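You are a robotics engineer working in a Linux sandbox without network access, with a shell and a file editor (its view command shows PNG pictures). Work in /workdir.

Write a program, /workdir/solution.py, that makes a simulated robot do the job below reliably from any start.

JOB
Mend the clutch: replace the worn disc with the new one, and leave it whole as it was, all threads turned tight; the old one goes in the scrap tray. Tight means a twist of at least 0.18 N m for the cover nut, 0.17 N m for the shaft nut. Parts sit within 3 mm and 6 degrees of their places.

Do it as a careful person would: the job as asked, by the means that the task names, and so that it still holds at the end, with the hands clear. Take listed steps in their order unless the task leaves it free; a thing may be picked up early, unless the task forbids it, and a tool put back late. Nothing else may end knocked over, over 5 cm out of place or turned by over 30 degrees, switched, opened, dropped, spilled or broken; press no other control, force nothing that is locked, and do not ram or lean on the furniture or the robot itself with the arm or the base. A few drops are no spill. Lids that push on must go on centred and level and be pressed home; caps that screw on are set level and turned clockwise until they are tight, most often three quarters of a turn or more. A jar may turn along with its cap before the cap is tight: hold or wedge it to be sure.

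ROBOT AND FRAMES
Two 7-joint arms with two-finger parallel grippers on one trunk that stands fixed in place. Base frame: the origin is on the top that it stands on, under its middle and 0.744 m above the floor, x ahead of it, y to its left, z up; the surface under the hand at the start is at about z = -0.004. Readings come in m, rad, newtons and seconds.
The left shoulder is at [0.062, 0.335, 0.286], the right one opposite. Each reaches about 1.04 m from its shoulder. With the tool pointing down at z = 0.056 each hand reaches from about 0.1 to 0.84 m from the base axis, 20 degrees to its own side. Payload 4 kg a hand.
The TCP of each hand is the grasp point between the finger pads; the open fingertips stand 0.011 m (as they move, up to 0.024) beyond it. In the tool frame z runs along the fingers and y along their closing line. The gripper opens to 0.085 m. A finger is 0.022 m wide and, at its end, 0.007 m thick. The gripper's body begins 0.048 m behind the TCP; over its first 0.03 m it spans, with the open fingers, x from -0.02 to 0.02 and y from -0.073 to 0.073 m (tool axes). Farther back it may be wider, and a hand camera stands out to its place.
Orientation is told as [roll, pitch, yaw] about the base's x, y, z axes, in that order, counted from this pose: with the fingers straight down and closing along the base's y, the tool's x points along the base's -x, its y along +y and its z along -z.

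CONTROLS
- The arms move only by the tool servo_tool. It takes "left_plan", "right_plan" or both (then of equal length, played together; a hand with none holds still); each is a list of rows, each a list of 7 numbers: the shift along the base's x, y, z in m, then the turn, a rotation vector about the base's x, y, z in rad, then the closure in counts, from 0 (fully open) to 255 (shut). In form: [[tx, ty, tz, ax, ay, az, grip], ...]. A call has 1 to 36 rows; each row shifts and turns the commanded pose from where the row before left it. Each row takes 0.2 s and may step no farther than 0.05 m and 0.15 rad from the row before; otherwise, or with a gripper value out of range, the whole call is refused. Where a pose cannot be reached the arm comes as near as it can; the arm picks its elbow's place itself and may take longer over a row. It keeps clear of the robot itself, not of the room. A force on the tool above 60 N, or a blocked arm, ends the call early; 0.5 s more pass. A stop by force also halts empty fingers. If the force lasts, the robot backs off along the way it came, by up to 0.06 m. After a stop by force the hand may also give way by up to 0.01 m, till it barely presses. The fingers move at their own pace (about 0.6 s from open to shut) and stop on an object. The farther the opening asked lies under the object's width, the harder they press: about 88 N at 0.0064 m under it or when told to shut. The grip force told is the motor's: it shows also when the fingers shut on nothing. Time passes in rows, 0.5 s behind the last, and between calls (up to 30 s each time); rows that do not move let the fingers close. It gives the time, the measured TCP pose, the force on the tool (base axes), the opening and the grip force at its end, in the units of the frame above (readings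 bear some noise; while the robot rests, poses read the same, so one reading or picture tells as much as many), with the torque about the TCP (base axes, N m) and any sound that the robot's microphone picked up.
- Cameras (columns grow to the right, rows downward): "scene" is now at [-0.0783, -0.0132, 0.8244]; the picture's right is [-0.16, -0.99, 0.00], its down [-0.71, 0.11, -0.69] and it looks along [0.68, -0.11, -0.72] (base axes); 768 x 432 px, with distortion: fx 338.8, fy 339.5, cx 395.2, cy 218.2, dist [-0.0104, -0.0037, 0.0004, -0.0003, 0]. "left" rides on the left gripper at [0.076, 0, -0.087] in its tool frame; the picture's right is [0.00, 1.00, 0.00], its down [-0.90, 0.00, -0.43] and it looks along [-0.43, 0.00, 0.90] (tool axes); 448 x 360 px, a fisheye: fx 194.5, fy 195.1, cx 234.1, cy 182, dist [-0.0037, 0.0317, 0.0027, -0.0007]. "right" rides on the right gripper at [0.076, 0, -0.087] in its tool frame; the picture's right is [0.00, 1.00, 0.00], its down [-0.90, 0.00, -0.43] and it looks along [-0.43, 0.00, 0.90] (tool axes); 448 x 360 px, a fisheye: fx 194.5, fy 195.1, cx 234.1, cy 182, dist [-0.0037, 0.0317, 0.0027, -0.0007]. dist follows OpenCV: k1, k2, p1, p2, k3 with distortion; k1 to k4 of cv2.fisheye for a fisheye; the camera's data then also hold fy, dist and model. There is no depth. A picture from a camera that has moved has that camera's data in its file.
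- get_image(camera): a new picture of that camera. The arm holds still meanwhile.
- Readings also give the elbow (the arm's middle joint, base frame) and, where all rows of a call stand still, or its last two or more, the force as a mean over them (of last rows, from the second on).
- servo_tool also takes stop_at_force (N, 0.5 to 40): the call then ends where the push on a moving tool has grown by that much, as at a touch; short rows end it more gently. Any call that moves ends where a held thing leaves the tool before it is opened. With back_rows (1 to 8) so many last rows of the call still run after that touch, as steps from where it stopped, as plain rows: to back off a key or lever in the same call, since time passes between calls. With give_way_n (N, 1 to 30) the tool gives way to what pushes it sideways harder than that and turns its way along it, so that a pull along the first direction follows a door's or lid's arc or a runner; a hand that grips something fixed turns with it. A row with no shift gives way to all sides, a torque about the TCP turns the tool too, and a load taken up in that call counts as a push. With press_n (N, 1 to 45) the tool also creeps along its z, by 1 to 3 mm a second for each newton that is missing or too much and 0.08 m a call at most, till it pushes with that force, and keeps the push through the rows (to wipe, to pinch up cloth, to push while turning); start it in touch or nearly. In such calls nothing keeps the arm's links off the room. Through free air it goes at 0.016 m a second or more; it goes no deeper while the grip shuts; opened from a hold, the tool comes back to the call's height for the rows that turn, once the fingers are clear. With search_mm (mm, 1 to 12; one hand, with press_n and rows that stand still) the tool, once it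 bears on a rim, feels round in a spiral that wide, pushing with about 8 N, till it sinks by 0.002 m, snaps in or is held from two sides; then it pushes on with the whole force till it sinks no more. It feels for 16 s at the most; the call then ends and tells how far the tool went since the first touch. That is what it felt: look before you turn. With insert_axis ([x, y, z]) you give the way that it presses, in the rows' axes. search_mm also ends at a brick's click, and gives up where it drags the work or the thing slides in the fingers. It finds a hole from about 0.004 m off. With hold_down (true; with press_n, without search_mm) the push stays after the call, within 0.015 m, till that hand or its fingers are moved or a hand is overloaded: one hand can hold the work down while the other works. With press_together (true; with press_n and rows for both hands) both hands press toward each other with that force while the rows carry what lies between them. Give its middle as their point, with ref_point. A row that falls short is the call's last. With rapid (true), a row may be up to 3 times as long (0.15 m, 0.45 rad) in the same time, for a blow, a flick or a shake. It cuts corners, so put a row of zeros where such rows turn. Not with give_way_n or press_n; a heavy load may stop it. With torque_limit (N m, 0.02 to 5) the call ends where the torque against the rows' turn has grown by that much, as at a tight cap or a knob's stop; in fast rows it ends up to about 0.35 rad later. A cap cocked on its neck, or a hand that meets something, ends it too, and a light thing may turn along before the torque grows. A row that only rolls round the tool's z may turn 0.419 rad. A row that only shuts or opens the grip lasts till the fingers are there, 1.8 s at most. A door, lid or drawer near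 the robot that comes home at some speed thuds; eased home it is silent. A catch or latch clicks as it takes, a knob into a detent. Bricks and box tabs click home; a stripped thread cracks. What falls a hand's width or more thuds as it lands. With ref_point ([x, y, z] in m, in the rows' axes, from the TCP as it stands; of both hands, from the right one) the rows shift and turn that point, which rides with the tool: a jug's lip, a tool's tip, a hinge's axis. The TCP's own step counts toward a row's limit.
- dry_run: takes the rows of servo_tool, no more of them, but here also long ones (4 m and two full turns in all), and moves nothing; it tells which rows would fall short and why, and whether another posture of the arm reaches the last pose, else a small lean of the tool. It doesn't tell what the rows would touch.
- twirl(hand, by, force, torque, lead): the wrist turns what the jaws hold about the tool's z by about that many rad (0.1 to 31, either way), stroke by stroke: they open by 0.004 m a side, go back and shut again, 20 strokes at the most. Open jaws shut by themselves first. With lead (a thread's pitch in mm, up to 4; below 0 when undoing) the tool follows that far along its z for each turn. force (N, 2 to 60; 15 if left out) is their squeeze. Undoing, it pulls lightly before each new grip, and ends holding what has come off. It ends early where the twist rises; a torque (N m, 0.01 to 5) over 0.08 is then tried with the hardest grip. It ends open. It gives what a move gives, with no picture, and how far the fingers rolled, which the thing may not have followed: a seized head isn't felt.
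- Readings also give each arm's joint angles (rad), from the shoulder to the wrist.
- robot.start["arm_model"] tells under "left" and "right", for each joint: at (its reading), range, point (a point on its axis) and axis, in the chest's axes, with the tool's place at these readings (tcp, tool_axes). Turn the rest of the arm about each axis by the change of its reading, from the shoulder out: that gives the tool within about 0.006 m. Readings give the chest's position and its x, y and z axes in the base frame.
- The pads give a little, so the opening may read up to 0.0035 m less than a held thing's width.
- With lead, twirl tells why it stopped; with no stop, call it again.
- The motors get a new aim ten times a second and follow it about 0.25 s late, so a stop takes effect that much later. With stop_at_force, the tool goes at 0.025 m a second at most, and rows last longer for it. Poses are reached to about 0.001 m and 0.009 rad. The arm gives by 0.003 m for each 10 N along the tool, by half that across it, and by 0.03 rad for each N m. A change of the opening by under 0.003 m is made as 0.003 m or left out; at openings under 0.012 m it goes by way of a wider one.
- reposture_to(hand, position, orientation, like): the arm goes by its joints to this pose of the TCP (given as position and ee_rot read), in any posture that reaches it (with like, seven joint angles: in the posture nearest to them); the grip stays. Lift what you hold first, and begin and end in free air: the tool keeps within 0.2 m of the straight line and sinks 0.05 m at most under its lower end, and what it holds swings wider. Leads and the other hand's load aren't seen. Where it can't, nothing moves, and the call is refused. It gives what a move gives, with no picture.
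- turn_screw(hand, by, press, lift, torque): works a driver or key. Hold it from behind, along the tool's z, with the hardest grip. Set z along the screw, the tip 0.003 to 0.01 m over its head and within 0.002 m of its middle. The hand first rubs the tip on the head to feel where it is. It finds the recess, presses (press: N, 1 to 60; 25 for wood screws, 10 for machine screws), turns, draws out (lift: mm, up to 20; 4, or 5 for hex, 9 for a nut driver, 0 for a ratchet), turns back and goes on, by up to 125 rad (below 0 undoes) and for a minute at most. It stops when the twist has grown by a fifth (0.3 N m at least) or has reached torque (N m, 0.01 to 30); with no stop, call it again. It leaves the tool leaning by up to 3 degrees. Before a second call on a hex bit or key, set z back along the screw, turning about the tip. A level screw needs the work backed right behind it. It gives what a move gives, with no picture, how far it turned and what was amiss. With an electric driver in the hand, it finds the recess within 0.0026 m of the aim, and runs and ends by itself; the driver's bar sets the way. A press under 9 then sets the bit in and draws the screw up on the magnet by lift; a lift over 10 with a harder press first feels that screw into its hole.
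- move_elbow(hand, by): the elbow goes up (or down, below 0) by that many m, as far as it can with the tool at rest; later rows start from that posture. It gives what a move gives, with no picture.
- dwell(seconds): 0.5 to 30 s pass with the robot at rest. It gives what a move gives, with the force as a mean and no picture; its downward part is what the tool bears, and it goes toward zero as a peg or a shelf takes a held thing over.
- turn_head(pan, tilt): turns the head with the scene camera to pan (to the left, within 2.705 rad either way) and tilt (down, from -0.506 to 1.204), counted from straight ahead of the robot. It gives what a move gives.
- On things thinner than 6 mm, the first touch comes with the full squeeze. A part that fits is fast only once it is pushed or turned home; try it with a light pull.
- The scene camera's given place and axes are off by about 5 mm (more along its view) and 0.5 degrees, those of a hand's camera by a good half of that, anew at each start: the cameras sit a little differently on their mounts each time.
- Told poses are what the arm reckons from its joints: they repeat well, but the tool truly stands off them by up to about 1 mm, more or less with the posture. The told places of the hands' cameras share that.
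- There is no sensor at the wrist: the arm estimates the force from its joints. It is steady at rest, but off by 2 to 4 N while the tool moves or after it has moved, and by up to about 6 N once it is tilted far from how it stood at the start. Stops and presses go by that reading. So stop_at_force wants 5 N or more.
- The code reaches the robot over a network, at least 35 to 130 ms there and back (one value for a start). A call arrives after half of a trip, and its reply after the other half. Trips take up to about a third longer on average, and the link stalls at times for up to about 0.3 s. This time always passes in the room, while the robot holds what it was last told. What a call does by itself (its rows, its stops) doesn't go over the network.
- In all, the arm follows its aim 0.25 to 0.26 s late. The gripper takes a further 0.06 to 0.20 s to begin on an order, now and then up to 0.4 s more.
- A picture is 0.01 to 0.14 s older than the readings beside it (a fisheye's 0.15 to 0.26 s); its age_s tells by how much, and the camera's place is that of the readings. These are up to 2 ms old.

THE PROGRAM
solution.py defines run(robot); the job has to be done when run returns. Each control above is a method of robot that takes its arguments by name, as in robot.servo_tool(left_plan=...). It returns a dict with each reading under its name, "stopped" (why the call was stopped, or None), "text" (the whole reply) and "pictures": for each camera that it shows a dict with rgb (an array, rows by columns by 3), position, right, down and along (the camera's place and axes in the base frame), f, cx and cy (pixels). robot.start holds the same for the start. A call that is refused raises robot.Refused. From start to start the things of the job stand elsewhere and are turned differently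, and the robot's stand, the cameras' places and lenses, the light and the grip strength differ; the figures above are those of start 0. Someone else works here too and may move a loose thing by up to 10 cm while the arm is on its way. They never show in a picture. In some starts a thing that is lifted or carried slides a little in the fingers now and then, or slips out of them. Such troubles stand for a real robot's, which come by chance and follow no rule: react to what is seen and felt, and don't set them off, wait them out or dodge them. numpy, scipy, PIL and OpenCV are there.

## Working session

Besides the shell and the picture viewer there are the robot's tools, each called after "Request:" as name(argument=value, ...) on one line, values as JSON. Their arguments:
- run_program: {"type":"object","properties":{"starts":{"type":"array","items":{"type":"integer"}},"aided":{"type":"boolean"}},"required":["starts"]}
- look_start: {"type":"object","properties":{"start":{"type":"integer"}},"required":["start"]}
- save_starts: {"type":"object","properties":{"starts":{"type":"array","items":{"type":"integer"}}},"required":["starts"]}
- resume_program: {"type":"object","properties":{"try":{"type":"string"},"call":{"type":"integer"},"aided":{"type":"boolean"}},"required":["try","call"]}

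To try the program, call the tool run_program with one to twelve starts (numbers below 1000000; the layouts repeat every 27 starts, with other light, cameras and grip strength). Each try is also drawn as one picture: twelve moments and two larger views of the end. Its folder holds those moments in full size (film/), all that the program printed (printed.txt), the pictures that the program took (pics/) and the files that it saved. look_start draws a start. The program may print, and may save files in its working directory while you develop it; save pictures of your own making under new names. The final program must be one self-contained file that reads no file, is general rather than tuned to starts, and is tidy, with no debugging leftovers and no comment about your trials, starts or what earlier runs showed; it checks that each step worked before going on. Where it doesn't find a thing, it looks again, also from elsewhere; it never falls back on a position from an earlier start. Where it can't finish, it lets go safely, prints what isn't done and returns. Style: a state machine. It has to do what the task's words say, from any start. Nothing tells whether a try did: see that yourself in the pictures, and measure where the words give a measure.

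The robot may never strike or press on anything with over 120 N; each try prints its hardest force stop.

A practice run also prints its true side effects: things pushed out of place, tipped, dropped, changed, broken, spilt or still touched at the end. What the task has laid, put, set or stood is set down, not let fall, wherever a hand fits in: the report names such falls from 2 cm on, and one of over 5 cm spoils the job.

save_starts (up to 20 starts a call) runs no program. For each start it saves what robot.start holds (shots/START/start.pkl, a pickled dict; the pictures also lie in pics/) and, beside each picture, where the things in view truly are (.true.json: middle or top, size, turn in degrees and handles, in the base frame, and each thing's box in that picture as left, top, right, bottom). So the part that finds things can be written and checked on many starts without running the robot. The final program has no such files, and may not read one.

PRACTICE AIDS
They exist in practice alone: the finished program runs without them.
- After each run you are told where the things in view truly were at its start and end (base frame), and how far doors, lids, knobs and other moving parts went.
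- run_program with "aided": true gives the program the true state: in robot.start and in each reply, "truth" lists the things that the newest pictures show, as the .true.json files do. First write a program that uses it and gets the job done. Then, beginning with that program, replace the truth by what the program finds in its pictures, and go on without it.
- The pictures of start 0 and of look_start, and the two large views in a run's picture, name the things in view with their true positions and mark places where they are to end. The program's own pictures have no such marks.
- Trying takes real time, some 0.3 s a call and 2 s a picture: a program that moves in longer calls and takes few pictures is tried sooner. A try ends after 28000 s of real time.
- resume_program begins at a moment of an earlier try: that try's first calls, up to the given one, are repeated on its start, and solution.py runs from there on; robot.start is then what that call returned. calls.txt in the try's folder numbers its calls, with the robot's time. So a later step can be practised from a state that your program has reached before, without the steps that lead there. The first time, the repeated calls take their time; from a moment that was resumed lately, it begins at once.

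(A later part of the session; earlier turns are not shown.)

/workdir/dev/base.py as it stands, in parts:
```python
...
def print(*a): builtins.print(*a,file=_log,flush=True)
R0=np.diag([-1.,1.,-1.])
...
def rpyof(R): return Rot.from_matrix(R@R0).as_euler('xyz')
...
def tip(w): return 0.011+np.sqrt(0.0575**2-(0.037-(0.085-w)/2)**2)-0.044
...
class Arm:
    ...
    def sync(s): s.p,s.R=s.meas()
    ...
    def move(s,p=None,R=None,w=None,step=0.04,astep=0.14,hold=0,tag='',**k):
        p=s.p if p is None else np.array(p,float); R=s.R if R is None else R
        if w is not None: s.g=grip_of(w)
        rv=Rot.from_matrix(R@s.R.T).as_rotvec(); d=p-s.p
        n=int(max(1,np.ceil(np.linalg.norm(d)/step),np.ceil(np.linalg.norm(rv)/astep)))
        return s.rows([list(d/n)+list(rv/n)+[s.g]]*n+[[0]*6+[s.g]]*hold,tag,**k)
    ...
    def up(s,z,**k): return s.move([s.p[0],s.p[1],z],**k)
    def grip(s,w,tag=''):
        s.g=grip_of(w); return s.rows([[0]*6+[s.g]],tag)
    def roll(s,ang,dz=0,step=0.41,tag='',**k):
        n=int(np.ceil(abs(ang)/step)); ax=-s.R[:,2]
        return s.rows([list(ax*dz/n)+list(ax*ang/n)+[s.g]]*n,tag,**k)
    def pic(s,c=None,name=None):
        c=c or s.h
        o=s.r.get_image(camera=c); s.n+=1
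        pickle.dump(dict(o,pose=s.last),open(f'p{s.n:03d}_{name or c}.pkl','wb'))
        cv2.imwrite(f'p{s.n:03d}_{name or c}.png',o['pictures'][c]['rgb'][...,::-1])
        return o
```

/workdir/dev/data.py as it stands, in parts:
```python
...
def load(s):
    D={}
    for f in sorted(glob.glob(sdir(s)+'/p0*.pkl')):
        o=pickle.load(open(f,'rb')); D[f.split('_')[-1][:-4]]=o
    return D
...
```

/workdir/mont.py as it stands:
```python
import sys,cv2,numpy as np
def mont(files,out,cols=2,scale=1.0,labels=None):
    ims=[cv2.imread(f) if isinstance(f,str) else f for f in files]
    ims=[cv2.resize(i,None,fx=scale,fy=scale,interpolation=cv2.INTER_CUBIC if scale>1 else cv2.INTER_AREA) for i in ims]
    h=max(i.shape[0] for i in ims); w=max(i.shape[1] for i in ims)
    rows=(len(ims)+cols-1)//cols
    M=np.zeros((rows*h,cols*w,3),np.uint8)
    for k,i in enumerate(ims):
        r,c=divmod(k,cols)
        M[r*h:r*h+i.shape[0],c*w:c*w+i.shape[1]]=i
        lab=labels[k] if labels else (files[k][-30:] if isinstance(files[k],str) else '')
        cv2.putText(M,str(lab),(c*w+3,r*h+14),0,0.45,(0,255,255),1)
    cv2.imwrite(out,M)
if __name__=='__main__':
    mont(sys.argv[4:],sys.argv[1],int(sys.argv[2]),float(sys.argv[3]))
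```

```bash
cd /workdir; cat > dev/e6.py <<'EOF'
SH={'left':np.array([0.062,0.335,0.286]),'right':np.array([0.062,-0.335,0.286])}
def tool(h,p,tilt=0,phi=0):
    az=np.arctan2(p[1]-SH[h][1],p[0]-SH[h][0])
    return Rot.from_euler('zyz',[np.pi+phi,-tilt,az]).as_matrix()@R0
def like(h,p,R,phi):
    W=np.array(p)-0.3095*R[:,2]-SH[h]; d=np.linalg.norm(W)
    q4=np.arccos((d*d-0.4208**2-0.3143**2)/(2*0.4208*0.3143))
    q2=np.arccos(W[2]/d)-np.arctan2(0.3143*np.sin(q4),0.4208+0.3143*np.cos(q4))
    q6=np.arccos(R[2,2])-q2-q4; sg=1 if h=='right' else -1
    return [sg*np.arctan2(W[1],W[0]),q2,0,q4,0,q6,sg*phi]
def run(robot):
    h='right'; a=Arm(robot,h)
    T={t['name']:t for t in robot.start['truth']}; C=np.array(T['shaft nut']['centre']); D=T['shaft nut']['size'][0]
    N=[t for t in robot.start['truth'] if t['name'].startswith('cover nut')]
    a.up(0.42); p=[0.5,-0.35,0.40]; R=tool(h,p,0.3)
    a.last=robot.reposture_to(hand=h,position=p,orientation=list(rpyof(R)),like=[float(x) for x in like(h,p,R,0)]); a.sync()
    a.move([C[0],C[1],0.33],tool(h,C,0.2)); a.move([C[0],C[1],0.19],tool(h,C,0),w=D+0.012); a.pic()
    zt=T['belt pulley']['foot_top_z'][1]+tip(D+.012); a.up(zt+0.004)
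    def st(tag,name):
        o=a.last; t=min([t for t in o['truth'] if t['name'].startswith(name)],key=lambda t:np.linalg.norm(np.array(t['centre'][:2])-a.p[:2]))
        return '%s yaw %.3f T %s g %.0f nut %s %s %s %s'%(tag,o[h+'_ee_rot'][2],o[h+'_torque'][2],o[h+'_finger_force'],t['centre'][2],t['yaw'],(o['stopped'] or '')[:60],{k:v for k,v in o.items() if 'sound' in k or 'hear' in k})
    def curve(name,D,n):
        a.grip(0); a.roll(0.5); print(st('loosened',name)); a.grip(D+0.008); print(st('open',name))
        for i in range(n):
            a.grip(0); s0=a.last[h+'_torque'][2]
            a.roll(-0.1); s1=st('loaded',name); t1=a.last[h+'_torque'][2]
            if 'crack' in a.last['text']: print(a.last['text'])
            a.grip(D+0.008); t2=a.last[h+'_torque'][2]
            print(name,i,'grip',s0,s1,'released',t2,'diff %.2f'%(t1-t2))
            if i%3==2: a.roll(0.3)
    curve('shaft nut',D,26)
    a.up(0.2)
    n=min(N,key=lambda t:t['centre'][1]); P=np.array(n['centre']); Dn=n['size'][0]
    a.move([P[0],P[1],0.2],tool(h,P,0,-np.pi/2),w=Dn+0.008); a.pic()
    a.up(n['foot_top_z'][1]-0.010+tip(Dn),step=0.02)
    curve('cover nut',Dn,26)
    a.up(0.2)
EOF
cat dev/base.py dev/e6.py > solution.py; python3 -c "
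import pickle;T=pickle.load(open('truth.pkl','rb'));print(T[0].keys());print(T[0]['cover nut'])"
```

```text
dict_keys(['new disc', 'clutch cover', 'belt pulley', 'cover nut', 'shaft nut', 'leaflet', 'tension nut', 'felt washer', 'beehive spring', 'scrap tray top', 'tension disc', 'scrap tray', 'thread reel', 'square mast', 'overlock cone'])
[{'name': 'cover nut', 'centre': [0.643, -0.39, 0.057], 'size': [0.024, 0.024, 0.019], 'yaw': -117.0, 'tilt': 0, 'foot_top_z': [0.047, 0.067]}, {'name': 'cover nut', 'centre': [0.649, -0.242, 0.057], 'size': [0.024, 0.024, 0.019], 'yaw': -55.0, 'tilt': 0, 'foot_top_z': [0.047, 0.067]}]
```

Request:
run_program(starts=[0,1,3], aided=true)

```text
start 0: the program ran to its end; ended at 195 s after 189 calls; force stops 0; side effects: none; picture: runs/013_start0/film.png
truly, at the start (base frame, m): new disc middle [0.768, -0.04, 0.006], turned -172.0 degrees; clutch cover middle [0.646, -0.316, 0.064], turned 88.0 degrees; belt pulley middle [0.646, -0.316, 0.106], turned 88.0 degrees; cover nut middle [0.643, -0.39, 0.057], turned -117.0 degrees; cover nut middle [0.649, -0.242, 0.057], turned -55.0 degrees; shaft nut middle [0.646, -0.316, 0.123], turned 55.0 degrees; leaflet middle [0.519, 0.059, 0.135], turned -92.0 degrees; leaflet middle [0.43, -0.377, 0.135], turned 88.0 degrees; felt washer middle [0.282, 0.136, 0.015], turned -92.0 degrees; tension nut middle [0.26, -0.372, 0.013], turned -92.0 degrees; tension nut middle [0.262, -0.316, 0.013], turned -92.0 degrees; felt washer middle [0.284, 0.194, 0.015], turned -92.0 degrees; tension nut middle [0.265, -0.259, 0.013], turned -92.0 degrees; eyelet bar middle [0.296, -0.062, 0.005], turned -92.0 degrees; tension disc middle [0.224, 0.138, 0.014], turned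 -92.0 degrees; felt washer middle [0.286, 0.252, 0.015], turned -92.0 degrees
truly, at the end (base frame, m): clutch cover middle [0.646, -0.316, 0.064], turned 88.0 degrees; belt pulley middle [0.646, -0.316, 0.106], turned 88.0 degrees; cover nut middle [0.643, -0.39, 0.057], turned 122.0 degrees; cover nut middle [0.649, -0.242, 0.057], turned -55.0 degrees; shaft nut middle [0.646, -0.316, 0.123], turned -67.0 degrees; leaflet middle [0.43, -0.377, 0.135], turned 88.0 degrees; leaflet middle [0.519, 0.059, 0.135], turned -92.0 degrees; felt washer middle [0.282, 0.136, 0.015], turned -92.0 degrees; overlock cone middle [0.739, -0.75, 0.042], turned 88.0 degrees; felt washer middle [0.284, 0.194, 0.015], turned -92.0 degrees; square mast middle [0.627, -0.796, 0.107], turned 88.0 degrees; eyelet bar middle [0.296, -0.062, 0.005], turned -92.0 degrees; tension disc middle [0.224, 0.138, 0.014], turned -92.0 degrees; tension nut middle [0.26, -0.372, 0.013], turned -92.0 degrees; felt washer middle [0.286, 0.252, 0.015], turned -92.0 degrees; tension nut middle [0.262, -0.316, 0.013], turned -92.0 degrees

start 1: the program ran to its end; ended at 221 s after 189 calls; force stops 0; side effects: none; picture: runs/013_start1/film.png
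truly, at the start (base frame, m): clutch cover middle [0.703, -0.328, 0.06], turned 95.0 degrees; belt pulley middle [0.703, -0.328, 0.103], turned 95.0 degrees; cover nut middle [0.71, -0.402, 0.053], turned 95.0 degrees; cover nut middle [0.696, -0.254, 0.055], turned -33.0 degrees; shaft nut middle [0.703, -0.328, 0.12], turned 95.0 degrees; leaflet middle [0.527, 0.027, 0.131], turned -85.0 degrees; leaflet middle [0.497, -0.418, 0.131], turned 95.0 degrees; tension nut middle [0.324, -0.316, 0.009], turned -85.0 degrees; tension nut middle [0.33, -0.379, 0.009], turned -85.0 degrees; tension nut middle [0.336, -0.442, 0.009], turned -85.0 degrees; beehive spring middle [0.261, -0.322, 0.01], turned -85.0 degrees; felt washer middle [0.287, 0.065, 0.012], turned -85.0 degrees; felt washer middle [0.281, 0.129, 0.012], turned -85.0 degrees; beehive spring middle [0.267, -0.385, 0.01], turned -85.0 degrees; spring board middle [0.267, -0.385, -0.003], turned -85.0 degrees; eyelet bar middle [0.322, -0.124, 0.001], turned -85.0 degrees
truly, at the end (base frame, m): clutch cover middle [0.703, -0.328, 0.06], turned 95.0 degrees; belt pulley middle [0.703, -0.328, 0.103], turned 95.0 degrees; cover nut middle [0.71, -0.402, 0.053], turned 15.0 degrees; cover nut middle [0.696, -0.254, 0.055], turned -33.0 degrees; shaft nut middle [0.703, -0.328, 0.12], turned 95.0 degrees; leaflet middle [0.497, -0.418, 0.131], turned 95.0 degrees; leaflet middle [0.527, 0.027, 0.131], turned -85.0 degrees; felt washer middle [0.287, 0.065, 0.012], turned -85.0 degrees; felt washer middle [0.281, 0.129, 0.012], turned -85.0 degrees; scrap tray middle [0.827, -0.071, 0.003], turned 144.0 degrees; overlock cone middle [0.854, -0.746, 0.038], turned 95.0 degrees; felt washer middle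 [0.275, 0.192, 0.012], turned -85.0 degrees; square mast middle [0.749, -0.806, 0.108], turned 95.0 degrees; tension nut middle [0.336, -0.442, 0.009], turned -85.0 degrees; tension nut middle [0.33, -0.379, 0.009], turned -85.0 degrees; tension disc middle [0.224, 0.059, 0.012], turned -85.0 degrees

start 3: the program ran to its end; ended at 191 s after 189 calls; force stops 0; side effects: none; picture: runs/013_start3/film.png
truly, at the start (base frame, m): clutch cover middle [0.676, -0.276, 0.063], turned 85.0 degrees; belt pulley middle [0.676, -0.276, 0.107], turned 85.0 degrees; cover nut middle [0.669, -0.351, 0.056], turned 85.0 degrees; cover nut middle [0.682, -0.201, 0.056], turned 85.0 degrees; shaft nut middle [0.676, -0.276, 0.125], turned -84.0 degrees; scrap tray top [0.789, -0.079, -0.002], turned 134.0 degrees; leaflet middle [0.457, -0.327, 0.133], turned 85.0 degrees; tension nut middle [0.293, -0.258, 0.01], turned -95.0 degrees; tension nut middle [0.288, -0.316, 0.01], turned -95.0 degrees; tension nut middle [0.298, -0.201, 0.01], turned -95.0 degrees; beehive spring middle [0.236, -0.253, 0.011], turned -95.0 degrees; beehive spring middle [0.231, -0.311, 0.011], turned -95.0 degrees; beehive spring middle [0.241, -0.196, 0.011], turned -95.0 degrees; spring board middle [0.236, -0.253, -0.002], turned -95.0 degrees; leaflet middle [0.566, 0.105, 0.133], turned -95.0 degrees; seat bush middle [0.178, -0.248, 0.008], turned -95.0 degrees
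truly, at the end (base frame, m): clutch cover middle [0.676, -0.276, 0.063], turned 85.0 degrees; belt pulley middle [0.676, -0.276, 0.107], turned 85.0 degrees; cover nut middle [0.669, -0.351, 0.056], turned 27.0 degrees; cover nut middle [0.682, -0.201, 0.056], turned 85.0 degrees; shaft nut middle [0.676, -0.276, 0.124], turned 154.0 degrees; leaflet middle [0.457, -0.327, 0.133], turned 85.0 degrees; scrap tray middle [0.789, -0.079, 0.005], turned 134.0 degrees; leaflet middle [0.566, 0.105, 0.133], turned -95.0 degrees; overlock cone middle [0.749, -0.714, 0.042], turned 85.0 degrees; felt washer middle [0.336, 0.188, 0.014], turned -95.0 degrees; square mast middle [0.635, -0.754, 0.112], turned 85.0 degrees; tension nut middle [0.288, -0.316, 0.01], turned -95.0 degrees; tension disc middle [0.274, 0.193, 0.013], turned -95.0 degrees; eyelet bar middle [0.337, -0.006, 0.004], turned -95.0 degrees; tension nut middle [0.293, -0.258, 0.01], turned -95.0 degrees; felt washer middle [0.341, 0.25, 0.014], turned -95.0 degrees
```

```bash
cd /workdir; for s in 1 3 0; do echo == $s; cut -c1-200 runs/013_start$s/log.txt | sed -e 's/loaded yaw//' -e 's/{}//' ; done | head -150
```

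```text
== 1
loosened yaw -2.636 T 0.05 g 98 nut 0.12 124.0  
open yaw -2.636 T 0.08 g 0 nut 0.12 124.0  
shaft nut 0 grip 0.09  -2.731 T -0.1 g 98 nut 0.12 119.0   released -0.07 diff -0.03
shaft nut 1 grip 0.11  -2.829 T 0.02 g 97 nut 0.12 113.0   released -0.1 diff 0.12
shaft nut 2 grip -0.15  -2.927 T 0.05 g 98 nut 0.12 108.0   released 0.03 diff 0.02
shaft nut 3 grip 0.01  -2.728 T -0.02 g 98 nut 0.12 102.0   released -0.21 diff 0.19
shaft nut 4 grip -0.19  -2.824 T 0.15 g 98 nut 0.12 97.0   released -0.24 diff 0.39
shaft nut 5 grip -0.22  -2.881 T 1.46 g 98 nut 0.12 95.0   released -0.14 diff 1.60
shaft nut 6 grip -0.19  -2.695 T 1.29 g 97 nut 0.12 95.0   released 0.05 diff 1.24
shaft nut 7 grip 0.04  -2.794 T 1.09 g 98 nut 0.12 95.0   released -0.08 diff 1.17
shaft nut 8 grip -0.04  -2.880 T 1.52 g 98 nut 0.12 95.0   released -0.14 diff 1.66
shaft nut 9 grip -0.17  -2.691 T 1.09 g 98 nut 0.12 95.0   released -0.02 diff 1.11
shaft nut 10 grip -0.07  -2.798 T 1.0 g 97 nut 0.12 95.0   released -0.1 diff 1.10
shaft nut 11 grip -0.05  -2.881 T 1.66 g 98 nut 0.12 95.0   released -0.06 diff 1.72
shaft nut 12 grip -0.08  -2.695 T 1.22 g 98 nut 0.12 95.0   released 0.03 diff 1.19
shaft nut 13 grip 0.1  -2.792 T 1.0 g 98 nut 0.12 95.0   released -0.13 diff 1.13
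shaft nut 14 grip -0.1  -2.878 T 1.49 g 98 nut 0.12 95.0   released 0.1 diff 1.39
shaft nut 15 grip -0.08  -2.691 T 1.13 g 98 nut 0.12 95.0   released -0.11 diff 1.24
shaft nut 16 grip -0.07  -2.794 T 1.03 g 97 nut 0.12 95.0   released -0.18 diff 1.21
shaft nut 17 grip -0.17  -2.883 T 1.34 g 98 nut 0.12 95.0   released 0.04 diff 1.30
shaft nut 18 grip 0.03  -2.693 T 1.15 g 98 nut 0.12 95.0   released -0.04 diff 1.19
shaft nut 19 grip -0.05  -2.798 T 0.95 g 98 nut 0.12 95.0   released 0.06 diff 0.89
shaft nut 20 grip 0.08  -2.884 T 1.44 g 98 nut 0.12 95.0   released -0.24 diff 1.68
shaft nut 21 grip -0.01  -2.691 T 1.05 g 98 nut 0.12 95.0   released -0.01 diff 1.06
shaft nut 22 grip -0.19  -2.796 T 1.1 g 98 nut 0.12 95.0   released -0.17 diff 1.27
shaft nut 23 grip -0.14  -2.878 T 1.44 g 98 nut 0.12 95.0   released -0.03 diff 1.47
shaft nut 24 grip -0.04  -2.695 T 1.02 g 98 nut 0.12 95.0   released -0.01 diff 1.03
shaft nut 25 grip -0.06  -2.794 T 1.03 g 98 nut 0.12 95.0   released -0.15 diff 1.18
loosened yaw 1.970 T -0.23 g 98 nut 0.053 124.0  
open yaw 1.969 T 0.05 g 0 nut 0.053 124.0  
cover nut 0 grip 0.02  1.867 T -0.07 g 97 nut 0.053 119.0   released -0.07 diff 0.00
cover nut 1 grip -0.06  1.766 T 0.04 g 98 nut 0.053 113.0   released 0.05 diff -0.01
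cover nut 2 grip 0.04  1.670 T -0.1 g 98 nut 0.053 107.0   released -0.15 diff 0.05
cover nut 3 grip -0.17  1.871 T -0.13 g 98 nut 0.053 102.0   released -0.12 diff -0.01
cover nut 4 grip -0.23  1.768 T -0.23 g 98 nut 0.053 96.0   released -0.12 diff -0.11
cover nut 5 grip -0.1  1.670 T 0.17 g 98 nut 0.053 90.0   released -0.12 diff 0.29
cover nut 6 grip -0.33  1.871 T 0.17 g 98 nut 0.053 85.0   released 0.06 diff 0.11
cover nut 7 grip -0.07  1.773 T 0.12 g 97 nut 0.053 79.0   released -0.06 diff 0.18
cover nut 8 grip -0.4  1.675 T 0.22 g 97 nut 0.053 74.0   released -0.11 diff 0.33
cover nut 9 grip -0.18  1.876 T 0.21 g 98 nut 0.053 69.0   released -0.16 diff 0.37
cover nut 10 grip -0.25  1.777 T 0.05 g 97 nut 0.053 65.0   released -0.12 diff 0.17
cover nut 11 grip -0.37  1.676 T 0.26 g 98 nut 0.053 61.0   released -0.06 diff 0.32
cover nut 12 grip -0.27  1.883 T 0.19 g 98 nut 0.053 56.0   released -0.16 diff 0.35
cover nut 13 grip -0.06  1.785 T 0.36 g 97 nut 0.053 51.0   released 0.02 diff 0.34
cover nut 14 grip 0.17  1.682 T 0.57 g 98 nut 0.053 46.0   released -0.17 diff 0.74
cover nut 15 grip 0.37  1.887 T 0.55 g 98 nut 0.053 42.0   released -0.04 diff 0.59
cover nut 16 grip 0.21  1.789 T 0.31 g 97 nut 0.053 38.0   released -0.16 diff 0.47
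cover nut 17 grip 0.28  1.690 T 0.6 g 97 nut 0.053 34.0   released 0.14 diff 0.46
cover nut 18 grip -0.01  1.889 T 0.41 g 98 nut 0.053 30.0   released -0.3 diff 0.71
cover nut 19 grip -0.48  1.794 T 0.76 g 98 nut 0.053 27.0   released -0.05 diff 0.81
cover nut 20 grip -0.05  1.693 T 0.87 g 98 nut 0.053 23.0   released -0.04 diff 0.91
cover nut 21 grip -0.31  1.895 T 0.43 g 98 nut 0.053 21.0   released -0.03 diff 0.46
cover nut 22 grip -0.13  1.787 T 0.72 g 98 nut 0.053 21.0   released -0.01 diff 0.73
cover nut 23 grip -0.16  1.693 T 0.64 g 98 nut 0.053 20.0   released -0.19 diff 0.83
cover nut 24 grip 0.01  1.894 T 0.69 g 97 nut 0.053 16.0   released 0.07 diff 0.62
cover nut 25 grip 0.09  1.794 T 0.83 g 97 nut 0.053 15.0   released -0.12 diff 0.95
== 3
loosened yaw -2.545 T 0.08 g 65 nut 0.125 -55.0  
open yaw -2.545 T 0.08 g 0 nut 0.125 -55.0  
shaft nut 0 grip 0.1  -2.646 T 0.31 g 64 nut 0.125 -61.0   released 0.29 diff 0.02
shaft nut 1 grip 0.27  -2.744 T 0.14 g 65 nut 0.125 -67.0   released 0.1 diff 0.04
shaft nut 2 grip 0.11  -2.848 T 0.09 g 65 nut 0.125 -73.0   released 0.07 diff 0.02
shaft nut 3 grip 0.14  -2.640 T 0.15 g 64 nut 0.125 -78.0   released 0.09 diff 0.06
shaft nut 4 grip 0.06  -2.743 T 0.09 g 65 nut 0.125 -84.0   released 0.08 diff 0.01
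shaft nut 5 grip 0.12  -2.843 T 0.11 g 65 nut 0.125 -90.0   released 0.07 diff 0.04
shaft nut 6 grip 0.15  -2.646 T 0.12 g 65 nut 0.125 -96.0   released 0.0 diff 0.12
shaft nut 7 grip -0.03  -2.747 T 0.08 g 64 nut 0.125 -102.0   released 0.02 diff 0.06
shaft nut 8 grip 0.05  -2.843 T 0.05 g 65 nut 0.125 -107.0   released 0.1 diff -0.05
shaft nut 9 grip 0.24  -2.647 T 0.16 g 65 nut 0.125 -113.0   released 0.09 diff 0.07
shaft nut 10 grip 0.16  -2.744 T 0.11 g 65 nut 0.125 -119.0   released 0.13 diff -0.02
shaft nut 11 grip 0.1  -2.841 T 0.09 g 65 nut 0.125 -125.0   released 0.03 diff 0.06
shaft nut 12 grip 0.19  -2.649 T 0.1 g 65 nut 0.125 -131.0   released 0.12 diff -0.02
shaft nut 13 grip 0.11  -2.745 T 0.1 g 65 nut 0.125 -137.0   released -0.06 diff 0.16
shaft nut 14 grip -0.07  -2.847 T -0.15 g 65 nut 0.125 -142.0   released 0.0 diff -0.15
shaft nut 15 grip 0.35  -2.646 T 0.3 g 64 nut 0.125 -148.0   released 0.27 diff 0.03
shaft nut 16 grip 0.32  -2.747 T 0.15 g 65 nut 0.125 -154.0   released 0.09 diff 0.06
shaft nut 17 grip 0.11  -2.843 T 0.11 g 65 nut 0.125 -160.0   released -0.03 diff 0.14
shaft nut 18 grip 0.03  -2.646 T 0.15 g 64 nut 0.125 -166.0   released 0.16 diff -0.01
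shaft nut 19 grip 0.02  -2.747 T -0.01 g 64 nut 0.125 -172.0   released -0.03 diff 0.02
shaft nut 20 grip 0.05  -2.842 T -0.06 g 64 nut 0.125 -177.0   released -0.13 diff 0.07
shaft nut 21 grip -0.05  -2.641 T 0.17 g 65 nut 0.125 177.0   released 0.27 diff -0.10
shaft nut 22 grip 0.18  -2.745 T 0.13 g 65 nut 0.125 172.0   released 0.07 diff 0.06
shaft nut 23 grip -0.02  -2.849 T 0.11 g 65 nut 0.125 166.0   released 0.19 diff -0.08
shaft nut 24 grip 0.09  -2.644 T 0.07 g 65 nut 0.124 160.0   released 0.01 diff 0.06
shaft nut 25 grip -0.02  -2.746 T 0.17 g 65 nut 0.124 154.0   released 0.15 diff 0.02
loosened yaw 2.042 T 0.17 g 64 nut 0.056 113.0  
open yaw 2.044 T 0.06 g 0 nut 0.056 113.0  
cover nut 0 grip 0.09  1.943 T 0.12 g 65 nut 0.056 108.0   released 0.1 diff 0.02
cover nut 1 grip 0.1  1.847 T 0.24 g 65 nut 0.056 102.0   released 0.24 diff 0.00
cover nut 2 grip 0.25  1.747 T 0.09 g 65 nut 0.056 96.0   released 0.18 diff -0.09
cover nut 3 grip 0.08  1.946 T 0.17 g 65 nut 0.056 91.0   released 0.23 diff -0.06
cover nut 4 grip 0.31  1.850 T 0.27 g 64 nut 0.056 85.0   released 0.1 diff 0.17
cover nut 5 grip 0.26  1.749 T 0.16 g 65 nut 0.056 80.0   released 0.15 diff 0.01
cover nut 6 grip 0.03  1.950 T 0.43 g 65 nut 0.056 75.0   released 0.18 diff 0.25
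cover nut 7 grip 0.22  1.852 T 0.34 g 65 nut 0.056 70.0   released 0.14 diff 0.20
cover nut 8 grip 0.27  1.760 T 0.44 g 65 nut 0.056 65.0   released 0.25 diff 0.19
cover nut 9 grip 0.01  1.957 T 0.47 g 65 nut 0.056 60.0   released 0.18 diff 0.29
cover nut 10 grip 0.1  1.857 T 0.49 g 64 nut 0.056 55.0   released 0.39 diff 0.10
cover nut 11 grip 0.1  1.759 T 0.52 g 65 nut 0.056 50.0   released 0.11 diff 0.41
cover nut 12 grip -0.22  1.960 T 0.61 g 64 nut 0.056 46.0   released 0.0 diff 0.61
cover nut 13 grip 0.16  1.864 T 0.64 g 64 nut 0.056 42.0   released 0.19 diff 0.45
cover nut 14 grip 0.1  1.763 T 0.73 g 65 nut 0.056 41.0   released 0.07 diff 0.66
cover nut 15 grip 0.11  1.960 T 0.57 g 64 nut 0.056 37.0   released 0.12 diff 0.45
cover nut 16 grip 0.14  1.867 T 0.82 g 65 nut 0.056 32.0   released 0.19 diff 0.63
cover nut 17 grip 0.35  1.764 T 0.63 g 65 nut 0.056 32.0   released 0.14 diff 0.49
cover nut 18 grip -0.12  1.963 T 0.48 g 65 nut 0.056 31.0   released 0.04 diff 0.44
cover nut 19 grip 0.13  1.867 T 0.72 g 64 nut 0.056 31.0   released 0.06 diff 0.66
cover nut 20 grip -0.1  1.772 T 0.74 g 64 nut 0.056 30.0   released 0.12 diff 0.62
cover nut 21 grip 0.03  1.963 T 0.76 g 65 nut 0.056 29.0   released 0.23 diff 0.53
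cover nut 22 grip 0.18  1.866 T 0.63 g 64 nut 0.056 29.0   released 0.2 diff 0.43
cover nut 23 grip 0.04  1.772 T 0.94 g 65 nut 0.056 28.0   released 0.24 diff 0.70
cover nut 24 grip -0.15  1.962 T 0.52 g 65 nut 0.056 28.0   released 0.05 diff 0.47
cover nut 25 grip 0.05  1.861 T 0.75 g 64 nut 0.056 28.0   released 0.24 diff 0.51
== 0
loosened yaw -2.608 T 0.06 g 88 nut 0.123 84.0  
open yaw -2.606 T 0.13 g 0 nut 0.123 84.0  
shaft nut 0 grip 0.15  -2.709 T 0.15 g 88 nut 0.123 78.0   released 0.23 diff -0.08
shaft nut 1 grip 0.1  -2.812 T -0.06 g 88 nut 0.123 72.0   released 0.11 diff -0.17
shaft nut 2 grip 0.19  -2.909 T 0.2 g 88 nut 0.123 67.0   released 0.2 diff 0.00
shaft nut 3 grip 0.14  -2.709 T 0.21 g 88 nut 0.123 61.0   released -0.03 diff 0.24
shaft nut 4 grip 0.03  -2.810 T -0.1 g 88 nut 0.123 55.0   released -0.03 diff -0.07
shaft nut 5 grip 0.0  -2.911 T 0.12 g 88 nut 0.123 49.0   released 0.12 diff 0.00
shaft nut 6 grip -0.09  -2.710 T 0.11 g 87 nut 0.123 43.0   released -0.09 diff 0.20
shaft nut 7 grip 0.0  -2.807 T 0.14 g 88 nut 0.123 38.0   released 0.19 diff -0.05
shaft nut 8 grip 0.2  -2.910 T -0.01 g 88 nut 0.123 32.0   released 0.01 diff -0.02
shaft nut 9 grip -0.09  -2.710 T 0.12 g 88 nut 0.123 26.0   released -0.01 diff 0.13
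shaft nut 10 grip 0.09  -2.810 T 0.01 g 88 nut 0.123 20.0   released 0.0 diff 0.01
shaft nut 11 grip 0.11  -2.909 T 0.02 g 88 nut 0.123 15.0   released 0.21 diff -0.19
shaft nut 12 grip -0.02  -2.707 T -0.08 g 88 nut 0.123 9.0   released -0.04 diff -0.04
shaft nut 13 grip 0.16  -2.810 T 0.07 g 88 nut 0.123 3.0   released -0.09 diff 0.16
shaft nut 14 grip -0.04  -2.911 T 0.15 g 88 nut 0.123 -3.0   released 0.07 diff 0.08
shaft nut 15 grip -0.13  -2.705 T 0.09 g 87 nut 0.123 -8.0   released -0.03 diff 0.12
shaft nut 16 grip -0.04  -2.810 T 0.14 g 88 nut 0.123 -14.0   released 0.14 diff 0.00
shaft nut 17 grip 0.19  -2.911 T 0.04 g 88 nut 0.123 -20.0   released 0.0 diff 0.04
shaft nut 18 grip -0.11  -2.712 T -0.08 g 88 nut 0.123 -26.0   released 0.03 diff -0.11
shaft nut 19 grip 0.11  -2.808 T -0.06 g 88 nut 0.123 -32.0   released 0.06 diff -0.12
shaft nut 20 grip 0.16  -2.910 T 0.22 g 88 nut 0.123 -38.0   released 0.15 diff 0.07
shaft nut 21 grip -0.06  -2.709 T 0.04 g 88 nut 0.123 -43.0   released -0.15 diff 0.19
shaft nut 22 grip 0.05  -2.807 T 0.21 g 88 nut 0.123 -49.0   released -0.08 diff 0.29
shaft nut 23 grip 0.06  -2.911 T 0.11 g 88 nut 0.123 -55.0   released 0.18 diff -0.07
shaft nut 24 grip 0.04  -2.714 T 0.25 g 88 nut 0.123 -61.0   released -0.06 diff 0.31
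shaft nut 25 grip 0.09  -2.808 T 0.13 g 88 nut 0.123 -66.0   released 0.13 diff 0.00
loosened yaw 1.977 T 0.08 g 88 nut 0.057 -88.0  
open yaw 1.970 T -0.01 g 0 nut 0.057 -89.0  
cover nut 0 grip -0.04  1.875 T 0.13 g 87 nut 0.057 -94.0   released 0.15 diff -0.02
cover nut 1 grip 0.15  1.773 T 0.19 g 88 nut 0.057 -100.0   released 0.2 diff -0.01
cover nut 2 grip 0.21  1.676 T -0.09 g 88 nut 0.057 -106.0   released -0.1 diff 0.01
cover nut 3 grip 0.25  1.874 T 0.01 g 88 nut 0.057 -111.0   released 0.03 diff -0.02
cover nut 4 grip 0.06  1.773 T -0.03 g 88 nut 0.057 -117.0   released 0.01 diff -0.04
```

```bash
cd /workdir
cat dev/s1.py dev/geo.py dev/data.py t2.py; ls runs/010_start1 runs/008_start7
```

```text
SH={'left':np.array([0.062,0.335,0.286]),'right':np.array([0.062,-0.335,0.286])}
def tool(h,p,tilt=0,phi=0):
    az=np.arctan2(p[1]-SH[h][1],p[0]-SH[h][0])
    return Rot.from_euler('zyz',[np.pi+phi,-tilt,az]).as_matrix()@R0
def like(h,p,R,phi):
    W=np.array(p)-0.3095*R[:,2]-SH[h]; d=np.linalg.norm(W)
    q4=np.arccos((d*d-0.4208**2-0.3143**2)/(2*0.4208*0.3143))
    q2=np.arccos(W[2]/d)-np.arctan2(0.3143*np.sin(q4),0.4208+0.3143*np.cos(q4))
    q6=np.arccos(R[2,2])-q2-q4; sg=1 if h=='right' else -1
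    return [sg*np.arctan2(W[1],W[0]),q2,0,q4,0,q6,sg*phi]
def run(robot):
    A={h:Arm(robot,h) for h in SH}
    tr=[t for t in robot.start['truth'] if t['name']=='shaft nut'][0]; C=np.array(tr['centre'])
    n=[0]
    def pic(h,c,name):
        a=A[h]; a.n=n[0]; o=a.pic(c,name); n[0]+=1; show(o,'new disc'); show(o,'tray'); return o
    def repo(h,p,tilt,phi=0):
        R=tool(h,p,tilt,phi); a=A[h]
        a.last=robot.reposture_to(hand=h,position=list(p),orientation=list(rpyof(R)),like=[float(x) for x in like(h,p,R,phi)]); a.sync()
        brief(a.last,h,'repo'); print(np.round(a.last[h+'_joint angles'],2),np.round(like(h,p,R,phi),2))
    def go(h,p,tilt,phi=0): A[h].move(p,tool(h,p,tilt,phi),hold=1,tag='go',step=0.045)
    for h in ('right','left'):
        A[h].up(0.42)
        repo(h,[0.42,0.42*np.sign(SH[h][1]),0.40],0.6)
    pic('left','scene','scene')
    pic('left','left','l0'); pic('right','right','r0')
    near=C[0]<0.5
    if not near:
        go('left',[0.43,0.1,0.38],0.7); pic('left','left','l1')
        go('left',[0.72,0.05,0.38],0.6); pic('left','left','l2')
        go('left',[0.72,0.32,0.38],0.6); pic('left','left','l3')
        go('left',[0.42,0.42,0.40],0.6)
        go('right',[0.72,-0.2,0.38],0.6); pic('right','right','r1')
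        go('right',[0.70,-0.48,0.38],0.6); pic('right','right','r2')
        h='right'
    else:
        go('right',[0.25,-0.1,0.36],0.4); pic('right','right','r1')
        go('right',[0.42,-0.42,0.40],0.6)
        go('left',[0.2,0.08,0.36],0.4); pic('left','left','l1')
        go('left',[0.38,0.1,0.36],0.4); pic('left','left','l2')
        h='left'
    a=A[h]
    go(h,[C[0],C[1],0.34],0.3)
    go(h,[C[0],C[1],0.22],0.45); pic(h,h,'c0')
    go(h,[C[0],C[1],0.18],0.0); pic(h,h,'c1')
    a.roll(-1.6); a.rel([0,0,0],tag='roll'); pic(h,h,'c2')
    a.roll(3.2); a.rel([0,0,0],tag='roll'); pic(h,h,'c3')
    a.roll(1.3); a.rel([0,0,0.04],hold=1,tag='roll'); pic(h,h,'c4')
    a.roll(-5.8); a.rel([0,0,0],tag='roll'); print(a.last[h+'_joint angles'])
    a.roll(5.8); a.rel([0,0,0],tag='roll'); print(a.last[h+'_joint angles'])
import numpy as np, cv2, json, pickle
def project(cam,P):
    P=np.asarray(P,float); d=P-np.array(cam['position'])
    x,y,z=d@np.array(cam['right']),d@np.array(cam['down']),d@np.array(cam['along'])
    k=cam['dist']
    if cam['model']=='fisheye':
        r=np.hypot(x,y); t=np.arctan2(r,z); t2=t*t
        s=t*(1+t2*(k[0]+t2*(k[1]+t2*(k[2]+t2*k[3]))))/np.maximum(r,1e-9)
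        u,v=x*s,y*s
    else:
        a,b=x/z,y/z; r2=a*a+b*b; s=1+r2*(k[0]+r2*(k[1]+r2*k[4]))
        u=a*s+2*k[2]*a*b+k[3]*(r2+2*a*a); v=b*s+k[2]*(r2+2*b*b)+2*k[3]*a*b
    return np.stack([cam['cx']+cam['f']*u,cam['cy']+cam['fy']*v],-1)
def ray(cam,uv):
    uv=np.asarray(uv,float); a=(uv[...,0]-cam['cx'])/cam['f']; b=(uv[...,1]-cam['cy'])/cam['fy']; k=cam['dist']
    if cam['model']=='fisheye':
        r=np.hypot(a,b); t=r.copy()
        for _ in range(8):
            t2=t*t; t=r/(1+t2*(k[0]+t2*(k[1]+t2*(k[2]+t2*k[3]))))
        s=np.sin(t)/np.maximum(r,1e-9); x,y,z=a*s,b*s,np.cos(t)
    else:
        x,y=a.copy(),b.copy()
        for _ in range(5):
            r2=x*x+y*y; s=1+r2*(k[0]+r2*k[1]); x,y=a/s,b/s
        z=np.ones_like(x)
    d=x[...,None]*np.array(cam['right'])+y[...,None]*np.array(cam['down'])+z[...,None]*np.array(cam['along'])
    return d/np.linalg.norm(d,axis=-1,keepdims=True)
def onz(cam,uv,z):
    d=ray(cam,uv); c=np.array(cam['position']); return c+d*((z-c[2])/d[...,2])[...,None]
import glob,pickle,json,numpy as np
def sdir(s): return [d for d in sorted(glob.glob(f'/workdir/runs/*_start{s}')) if glob.glob(d+'/p*_c4.pkl')][0]
def load(s):
    D={}
    for f in sorted(glob.glob(sdir(s)+'/p0*.pkl')):
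        o=pickle.load(open(f,'rb')); D[f.split('_')[-1][:-4]]=o
    return D
def cam(o): return list(o['pictures'].values())[0]
def truth(D):
    T={}
    for o in D.values():
        for t in o['truth']:
            if 'centre' in t: T.setdefault(t['name'],{})[tuple(np.round(t['centre'],2))]=t
            else: T.setdefault(t['name']+' top',{})[0]=t
    return {k:list(v.values()) for k,v in T.items()}
import pickle,numpy as np
TT=pickle.load(open('truth.pkl','rb'))
SH={'left':np.array([0.062,0.335,0.286]),'right':np.array([0.062,-0.335,0.286])}
def leaf(t):
    a=np.radians(t['yaw']); ex=np.array([np.cos(a),np.sin(a),0]); ey=np.array([-np.sin(a),np.cos(a),0]); w,d,h=t['size']
    c=np.array([*t['centre'][:2],t['foot_top_z'][0]])
    u,v=np.meshgrid(np.linspace(-.5,.5,45),np.linspace(0,1,8))
    return (c+u[...,None]*w*ex+(-.5+.8*v[...,None])*d*ey+v[...,None]*h*np.array([0,0,1])).reshape(-1,3)
def seg(P,a,b):
    t=np.clip((P-a)@(b-a)/((b-a)@(b-a)),0,1); return np.linalg.norm(P-a-t[:,None]*(b-a),axis=1).min()
def best(h,p,P,sw=(0,),daz=(0,)):
    S=SH[h]; az=np.arctan2(p[1]-S[1],p[0]-S[0]); out=(-1,)
    for tilt in np.radians(np.arange(0,75,2.5)):
      for da in daz:
        z=np.array([np.sin(tilt)*np.cos(az+da),np.sin(tilt)*np.sin(az+da),-np.cos(tilt)])
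        W=p-0.327*z; d=np.linalg.norm(W-S)
        if d>0.728 or d<.25: continue
        u=(W-S)/d; a=(0.4208**2-0.3143**2+d*d)/(2*d); r=np.sqrt(0.4208**2-a*a)
        n=np.array([0,0,1])-u*u[2]; n/=np.linalg.norm(n)
        for s in sw:
            E=S+a*u+r*(n*np.cos(s)+np.cross(u,n)*np.sin(s))
            c=min(seg(P,S,E)-0.046,seg(P,E,W)-0.04,seg(P,W,p-0.08*z)-0.042)
            out=max(out,(round(c,3),round(np.degrees(tilt)),round(d,3),s,da))
    return out
for s,T in TT.items():
    if s in(7,21,25): continue
    P=np.vstack([leaf(t) for t in T['leaflet']]); r=[]
    for p in (np.array(T['new disc'][0]['centre'])+[0,0,.004],np.array(T['scrap tray top'][0]['top'])+[0,0,.018]):
        r.append(' '.join(h[0]+str(tuple(map(float,best(h,p,P)[:3]))) for h in SH))
    print(s,'disc',r[0],'| tray',r[1])
runs/008_start7:
calls.txt
film
film.png
log.txt
p001_left.pkl
p001_left.png
p002_left.pkl
p002_left.png
p003_pulley.pkl
p003_pulley.png
p004_left.pkl
p004_left.png
p005_spacer.pkl
p005_spacer.png
p006_left.pkl
p006_left.png
p007_cnut.pkl
p007_cnut.png
p008_left.pkl
p008_left.png
p009_cnut.pkl
p009_cnut.png
p010_left.pkl
p010_left.png
p011_left.pkl
p011_left.png
p012_open.pkl
p012_open.png
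p013_left.pkl
p013_left.png
p014_left.pkl
p014_left.png
p015_left.pkl
p015_left.png
pics
printed.txt
solution.py

runs/010_start1:
calls.txt
film
film.png
log.txt
p001_scene.pkl
p001_scene.png
p002_l0.pkl
p002_l0.png
p003_r0.pkl
p003_r0.png
p004_l1.pkl
p004_l1.png
p005_l2.pkl
p005_l2.png
p006_l3.pkl
p006_l3.png
p007_r1.pkl
p007_r1.png
p008_r2.pkl
p008_r2.png
p009_c0.pkl
p009_c0.png
p010_c1.pkl
p010_c1.png
p011_c2.pkl
p011_c2.png
p012_c3.pkl
p012_c3.png
p013_c4.pkl
p013_c4.png
pics
printed.txt
solution.py
```

```bash
cd /workdir; python3 mont.py v/a.png 4 1 runs/010_start1/p00[2-9]*.png runs/010_start1/p01[0-3]*.png; python3 mont.py v/b.png 4 1 runs/008_start7/p00[3579]*.png runs/008_start7/p01[0-5]*.png runs/008_start7/p002*.png runs/008_start7/p004*.png; python3 t2.py
```

```text
0 disc l(0.04, 18.0, 0.702) r(0.057, 12.0, 0.696) | tray l(0.072, 10.0, 0.68) r(0.022, 25.0, 0.712)
1 disc l(0.074, 7.0, 0.661) r(0.011, 22.0, 0.723) | tray l(0.023, 28.0, 0.715) r(0.049, 20.0, 0.698)
2 disc l(0.011, 40.0, 0.715) r(-1.0,) | tray l(0.071, 12.0, 0.698) r(0.05, 20.0, 0.713)
3 disc l(0.037, 20.0, 0.706) r(-0.019, 70.0, 0.677) | tray l(0.023, 20.0, 0.726) r(0.056, 12.0, 0.702)
4 disc l(0.081, 10.0, 0.674) r(0.017, 25.0, 0.728) | tray l(0.031, 32.0, 0.705) r(0.052, 25.0, 0.709)
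5 disc l(0.036, 32.0, 0.699) r(-0.029, 72.0, 0.723) | tray l(-0.019, 42.0, 0.722) r(0.075, 35.0, 0.687)
6 disc l(0.001, 32.0, 0.721) r(0.052, 28.0, 0.701) | tray l(0.065, 18.0, 0.692) r(-0.022, 60.0, 0.722)
8 disc l(-0.011, 38.0, 0.723) r(0.082, 20.0, 0.689) | tray l(0.057, 20.0, 0.706) r(-0.009, 40.0, 0.72)
9 disc l(0.073, 12.0, 0.678) r(-0.018, 48.0, 0.711) | tray l(0.018, 30.0, 0.709) r(0.064, 20.0, 0.695)
10 disc l(-0.021, 70.0, 0.702) r(0.036, 32.0, 0.703) | tray l(0.083, 15.0, 0.642) r(-0.013, 35.0, 0.727)
11 disc l(0.066, 25.0, 0.693) r(-0.02, 65.0, 0.714) | tray l(0.067, 20.0, 0.702) r(0.063, 20.0, 0.714)
12 disc l(0.066, 12.0, 0.7) r(-0.02, 68.0, 0.657) | tray l(0.046, 20.0, 0.715) r(0.053, 20.0, 0.705)
13 disc l(0.061, 18.0, 0.69) r(-0.019, 63.0, 0.689) | tray l(0.028, 22.0, 0.72) r(0.072, 12.0, 0.692)
14 disc l(0.017, 30.0, 0.719) r(0.106, 12.0, 0.692) | tray l(0.074, 22.0, 0.69) r(-0.021, 68.0, 0.701)
15 disc l(0.01, 35.0, 0.715) r(-0.033, 72.0, 0.722) | tray l(0.005, 35.0, 0.72) r(0.046, 28.0, 0.711)
16 disc l(0.043, 15.0, 0.707) r(0.052, 12.0, 0.703) | tray l(0.053, 20.0, 0.705) r(-0.007, 38.0, 0.719)
17 disc l(0.103, 2.0, 0.684) r(0.043, 20.0, 0.72) | tray l(0.067, 12.0, 0.715) r(0.085, 5.0, 0.713)
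18 disc l(0.086, 18.0, 0.662) r(0.019, 30.0, 0.724) | tray l(0.051, 20.0, 0.713) r(0.087, 7.0, 0.686)
19 disc l(0.077, 20.0, 0.676) r(-0.021, 53.0, 0.697) | tray l(0.042, 25.0, 0.716) r(0.061, 20.0, 0.703)
20 disc l(-0.019, 63.0, 0.685) r(0.111, 25.0, 0.647) | tray l(0.049, 22.0, 0.7) r(0.039, 25.0, 0.706)
22 disc l(0.055, 15.0, 0.716) r(0.088, 5.0, 0.688) | tray l(0.085, 15.0, 0.684) r(0.055, 22.0, 0.711)
23 disc l(0.076, 15.0, 0.69) r(-0.024, 72.0, 0.692) | tray l(0.06, 20.0, 0.699) r(0.059, 20.0, 0.704)
24 disc l(0.009, 38.0, 0.723) r(0.107, 15.0, 0.69) | tray l(0.11, 7.0, 0.661) r(0.052, 22.0, 0.723)
26 disc l(0.04, 20.0, 0.72) r(0.075, 10.0, 0.688) | tray l(0.081, 22.0, 0.671) r(0.011, 35.0, 0.724)
```

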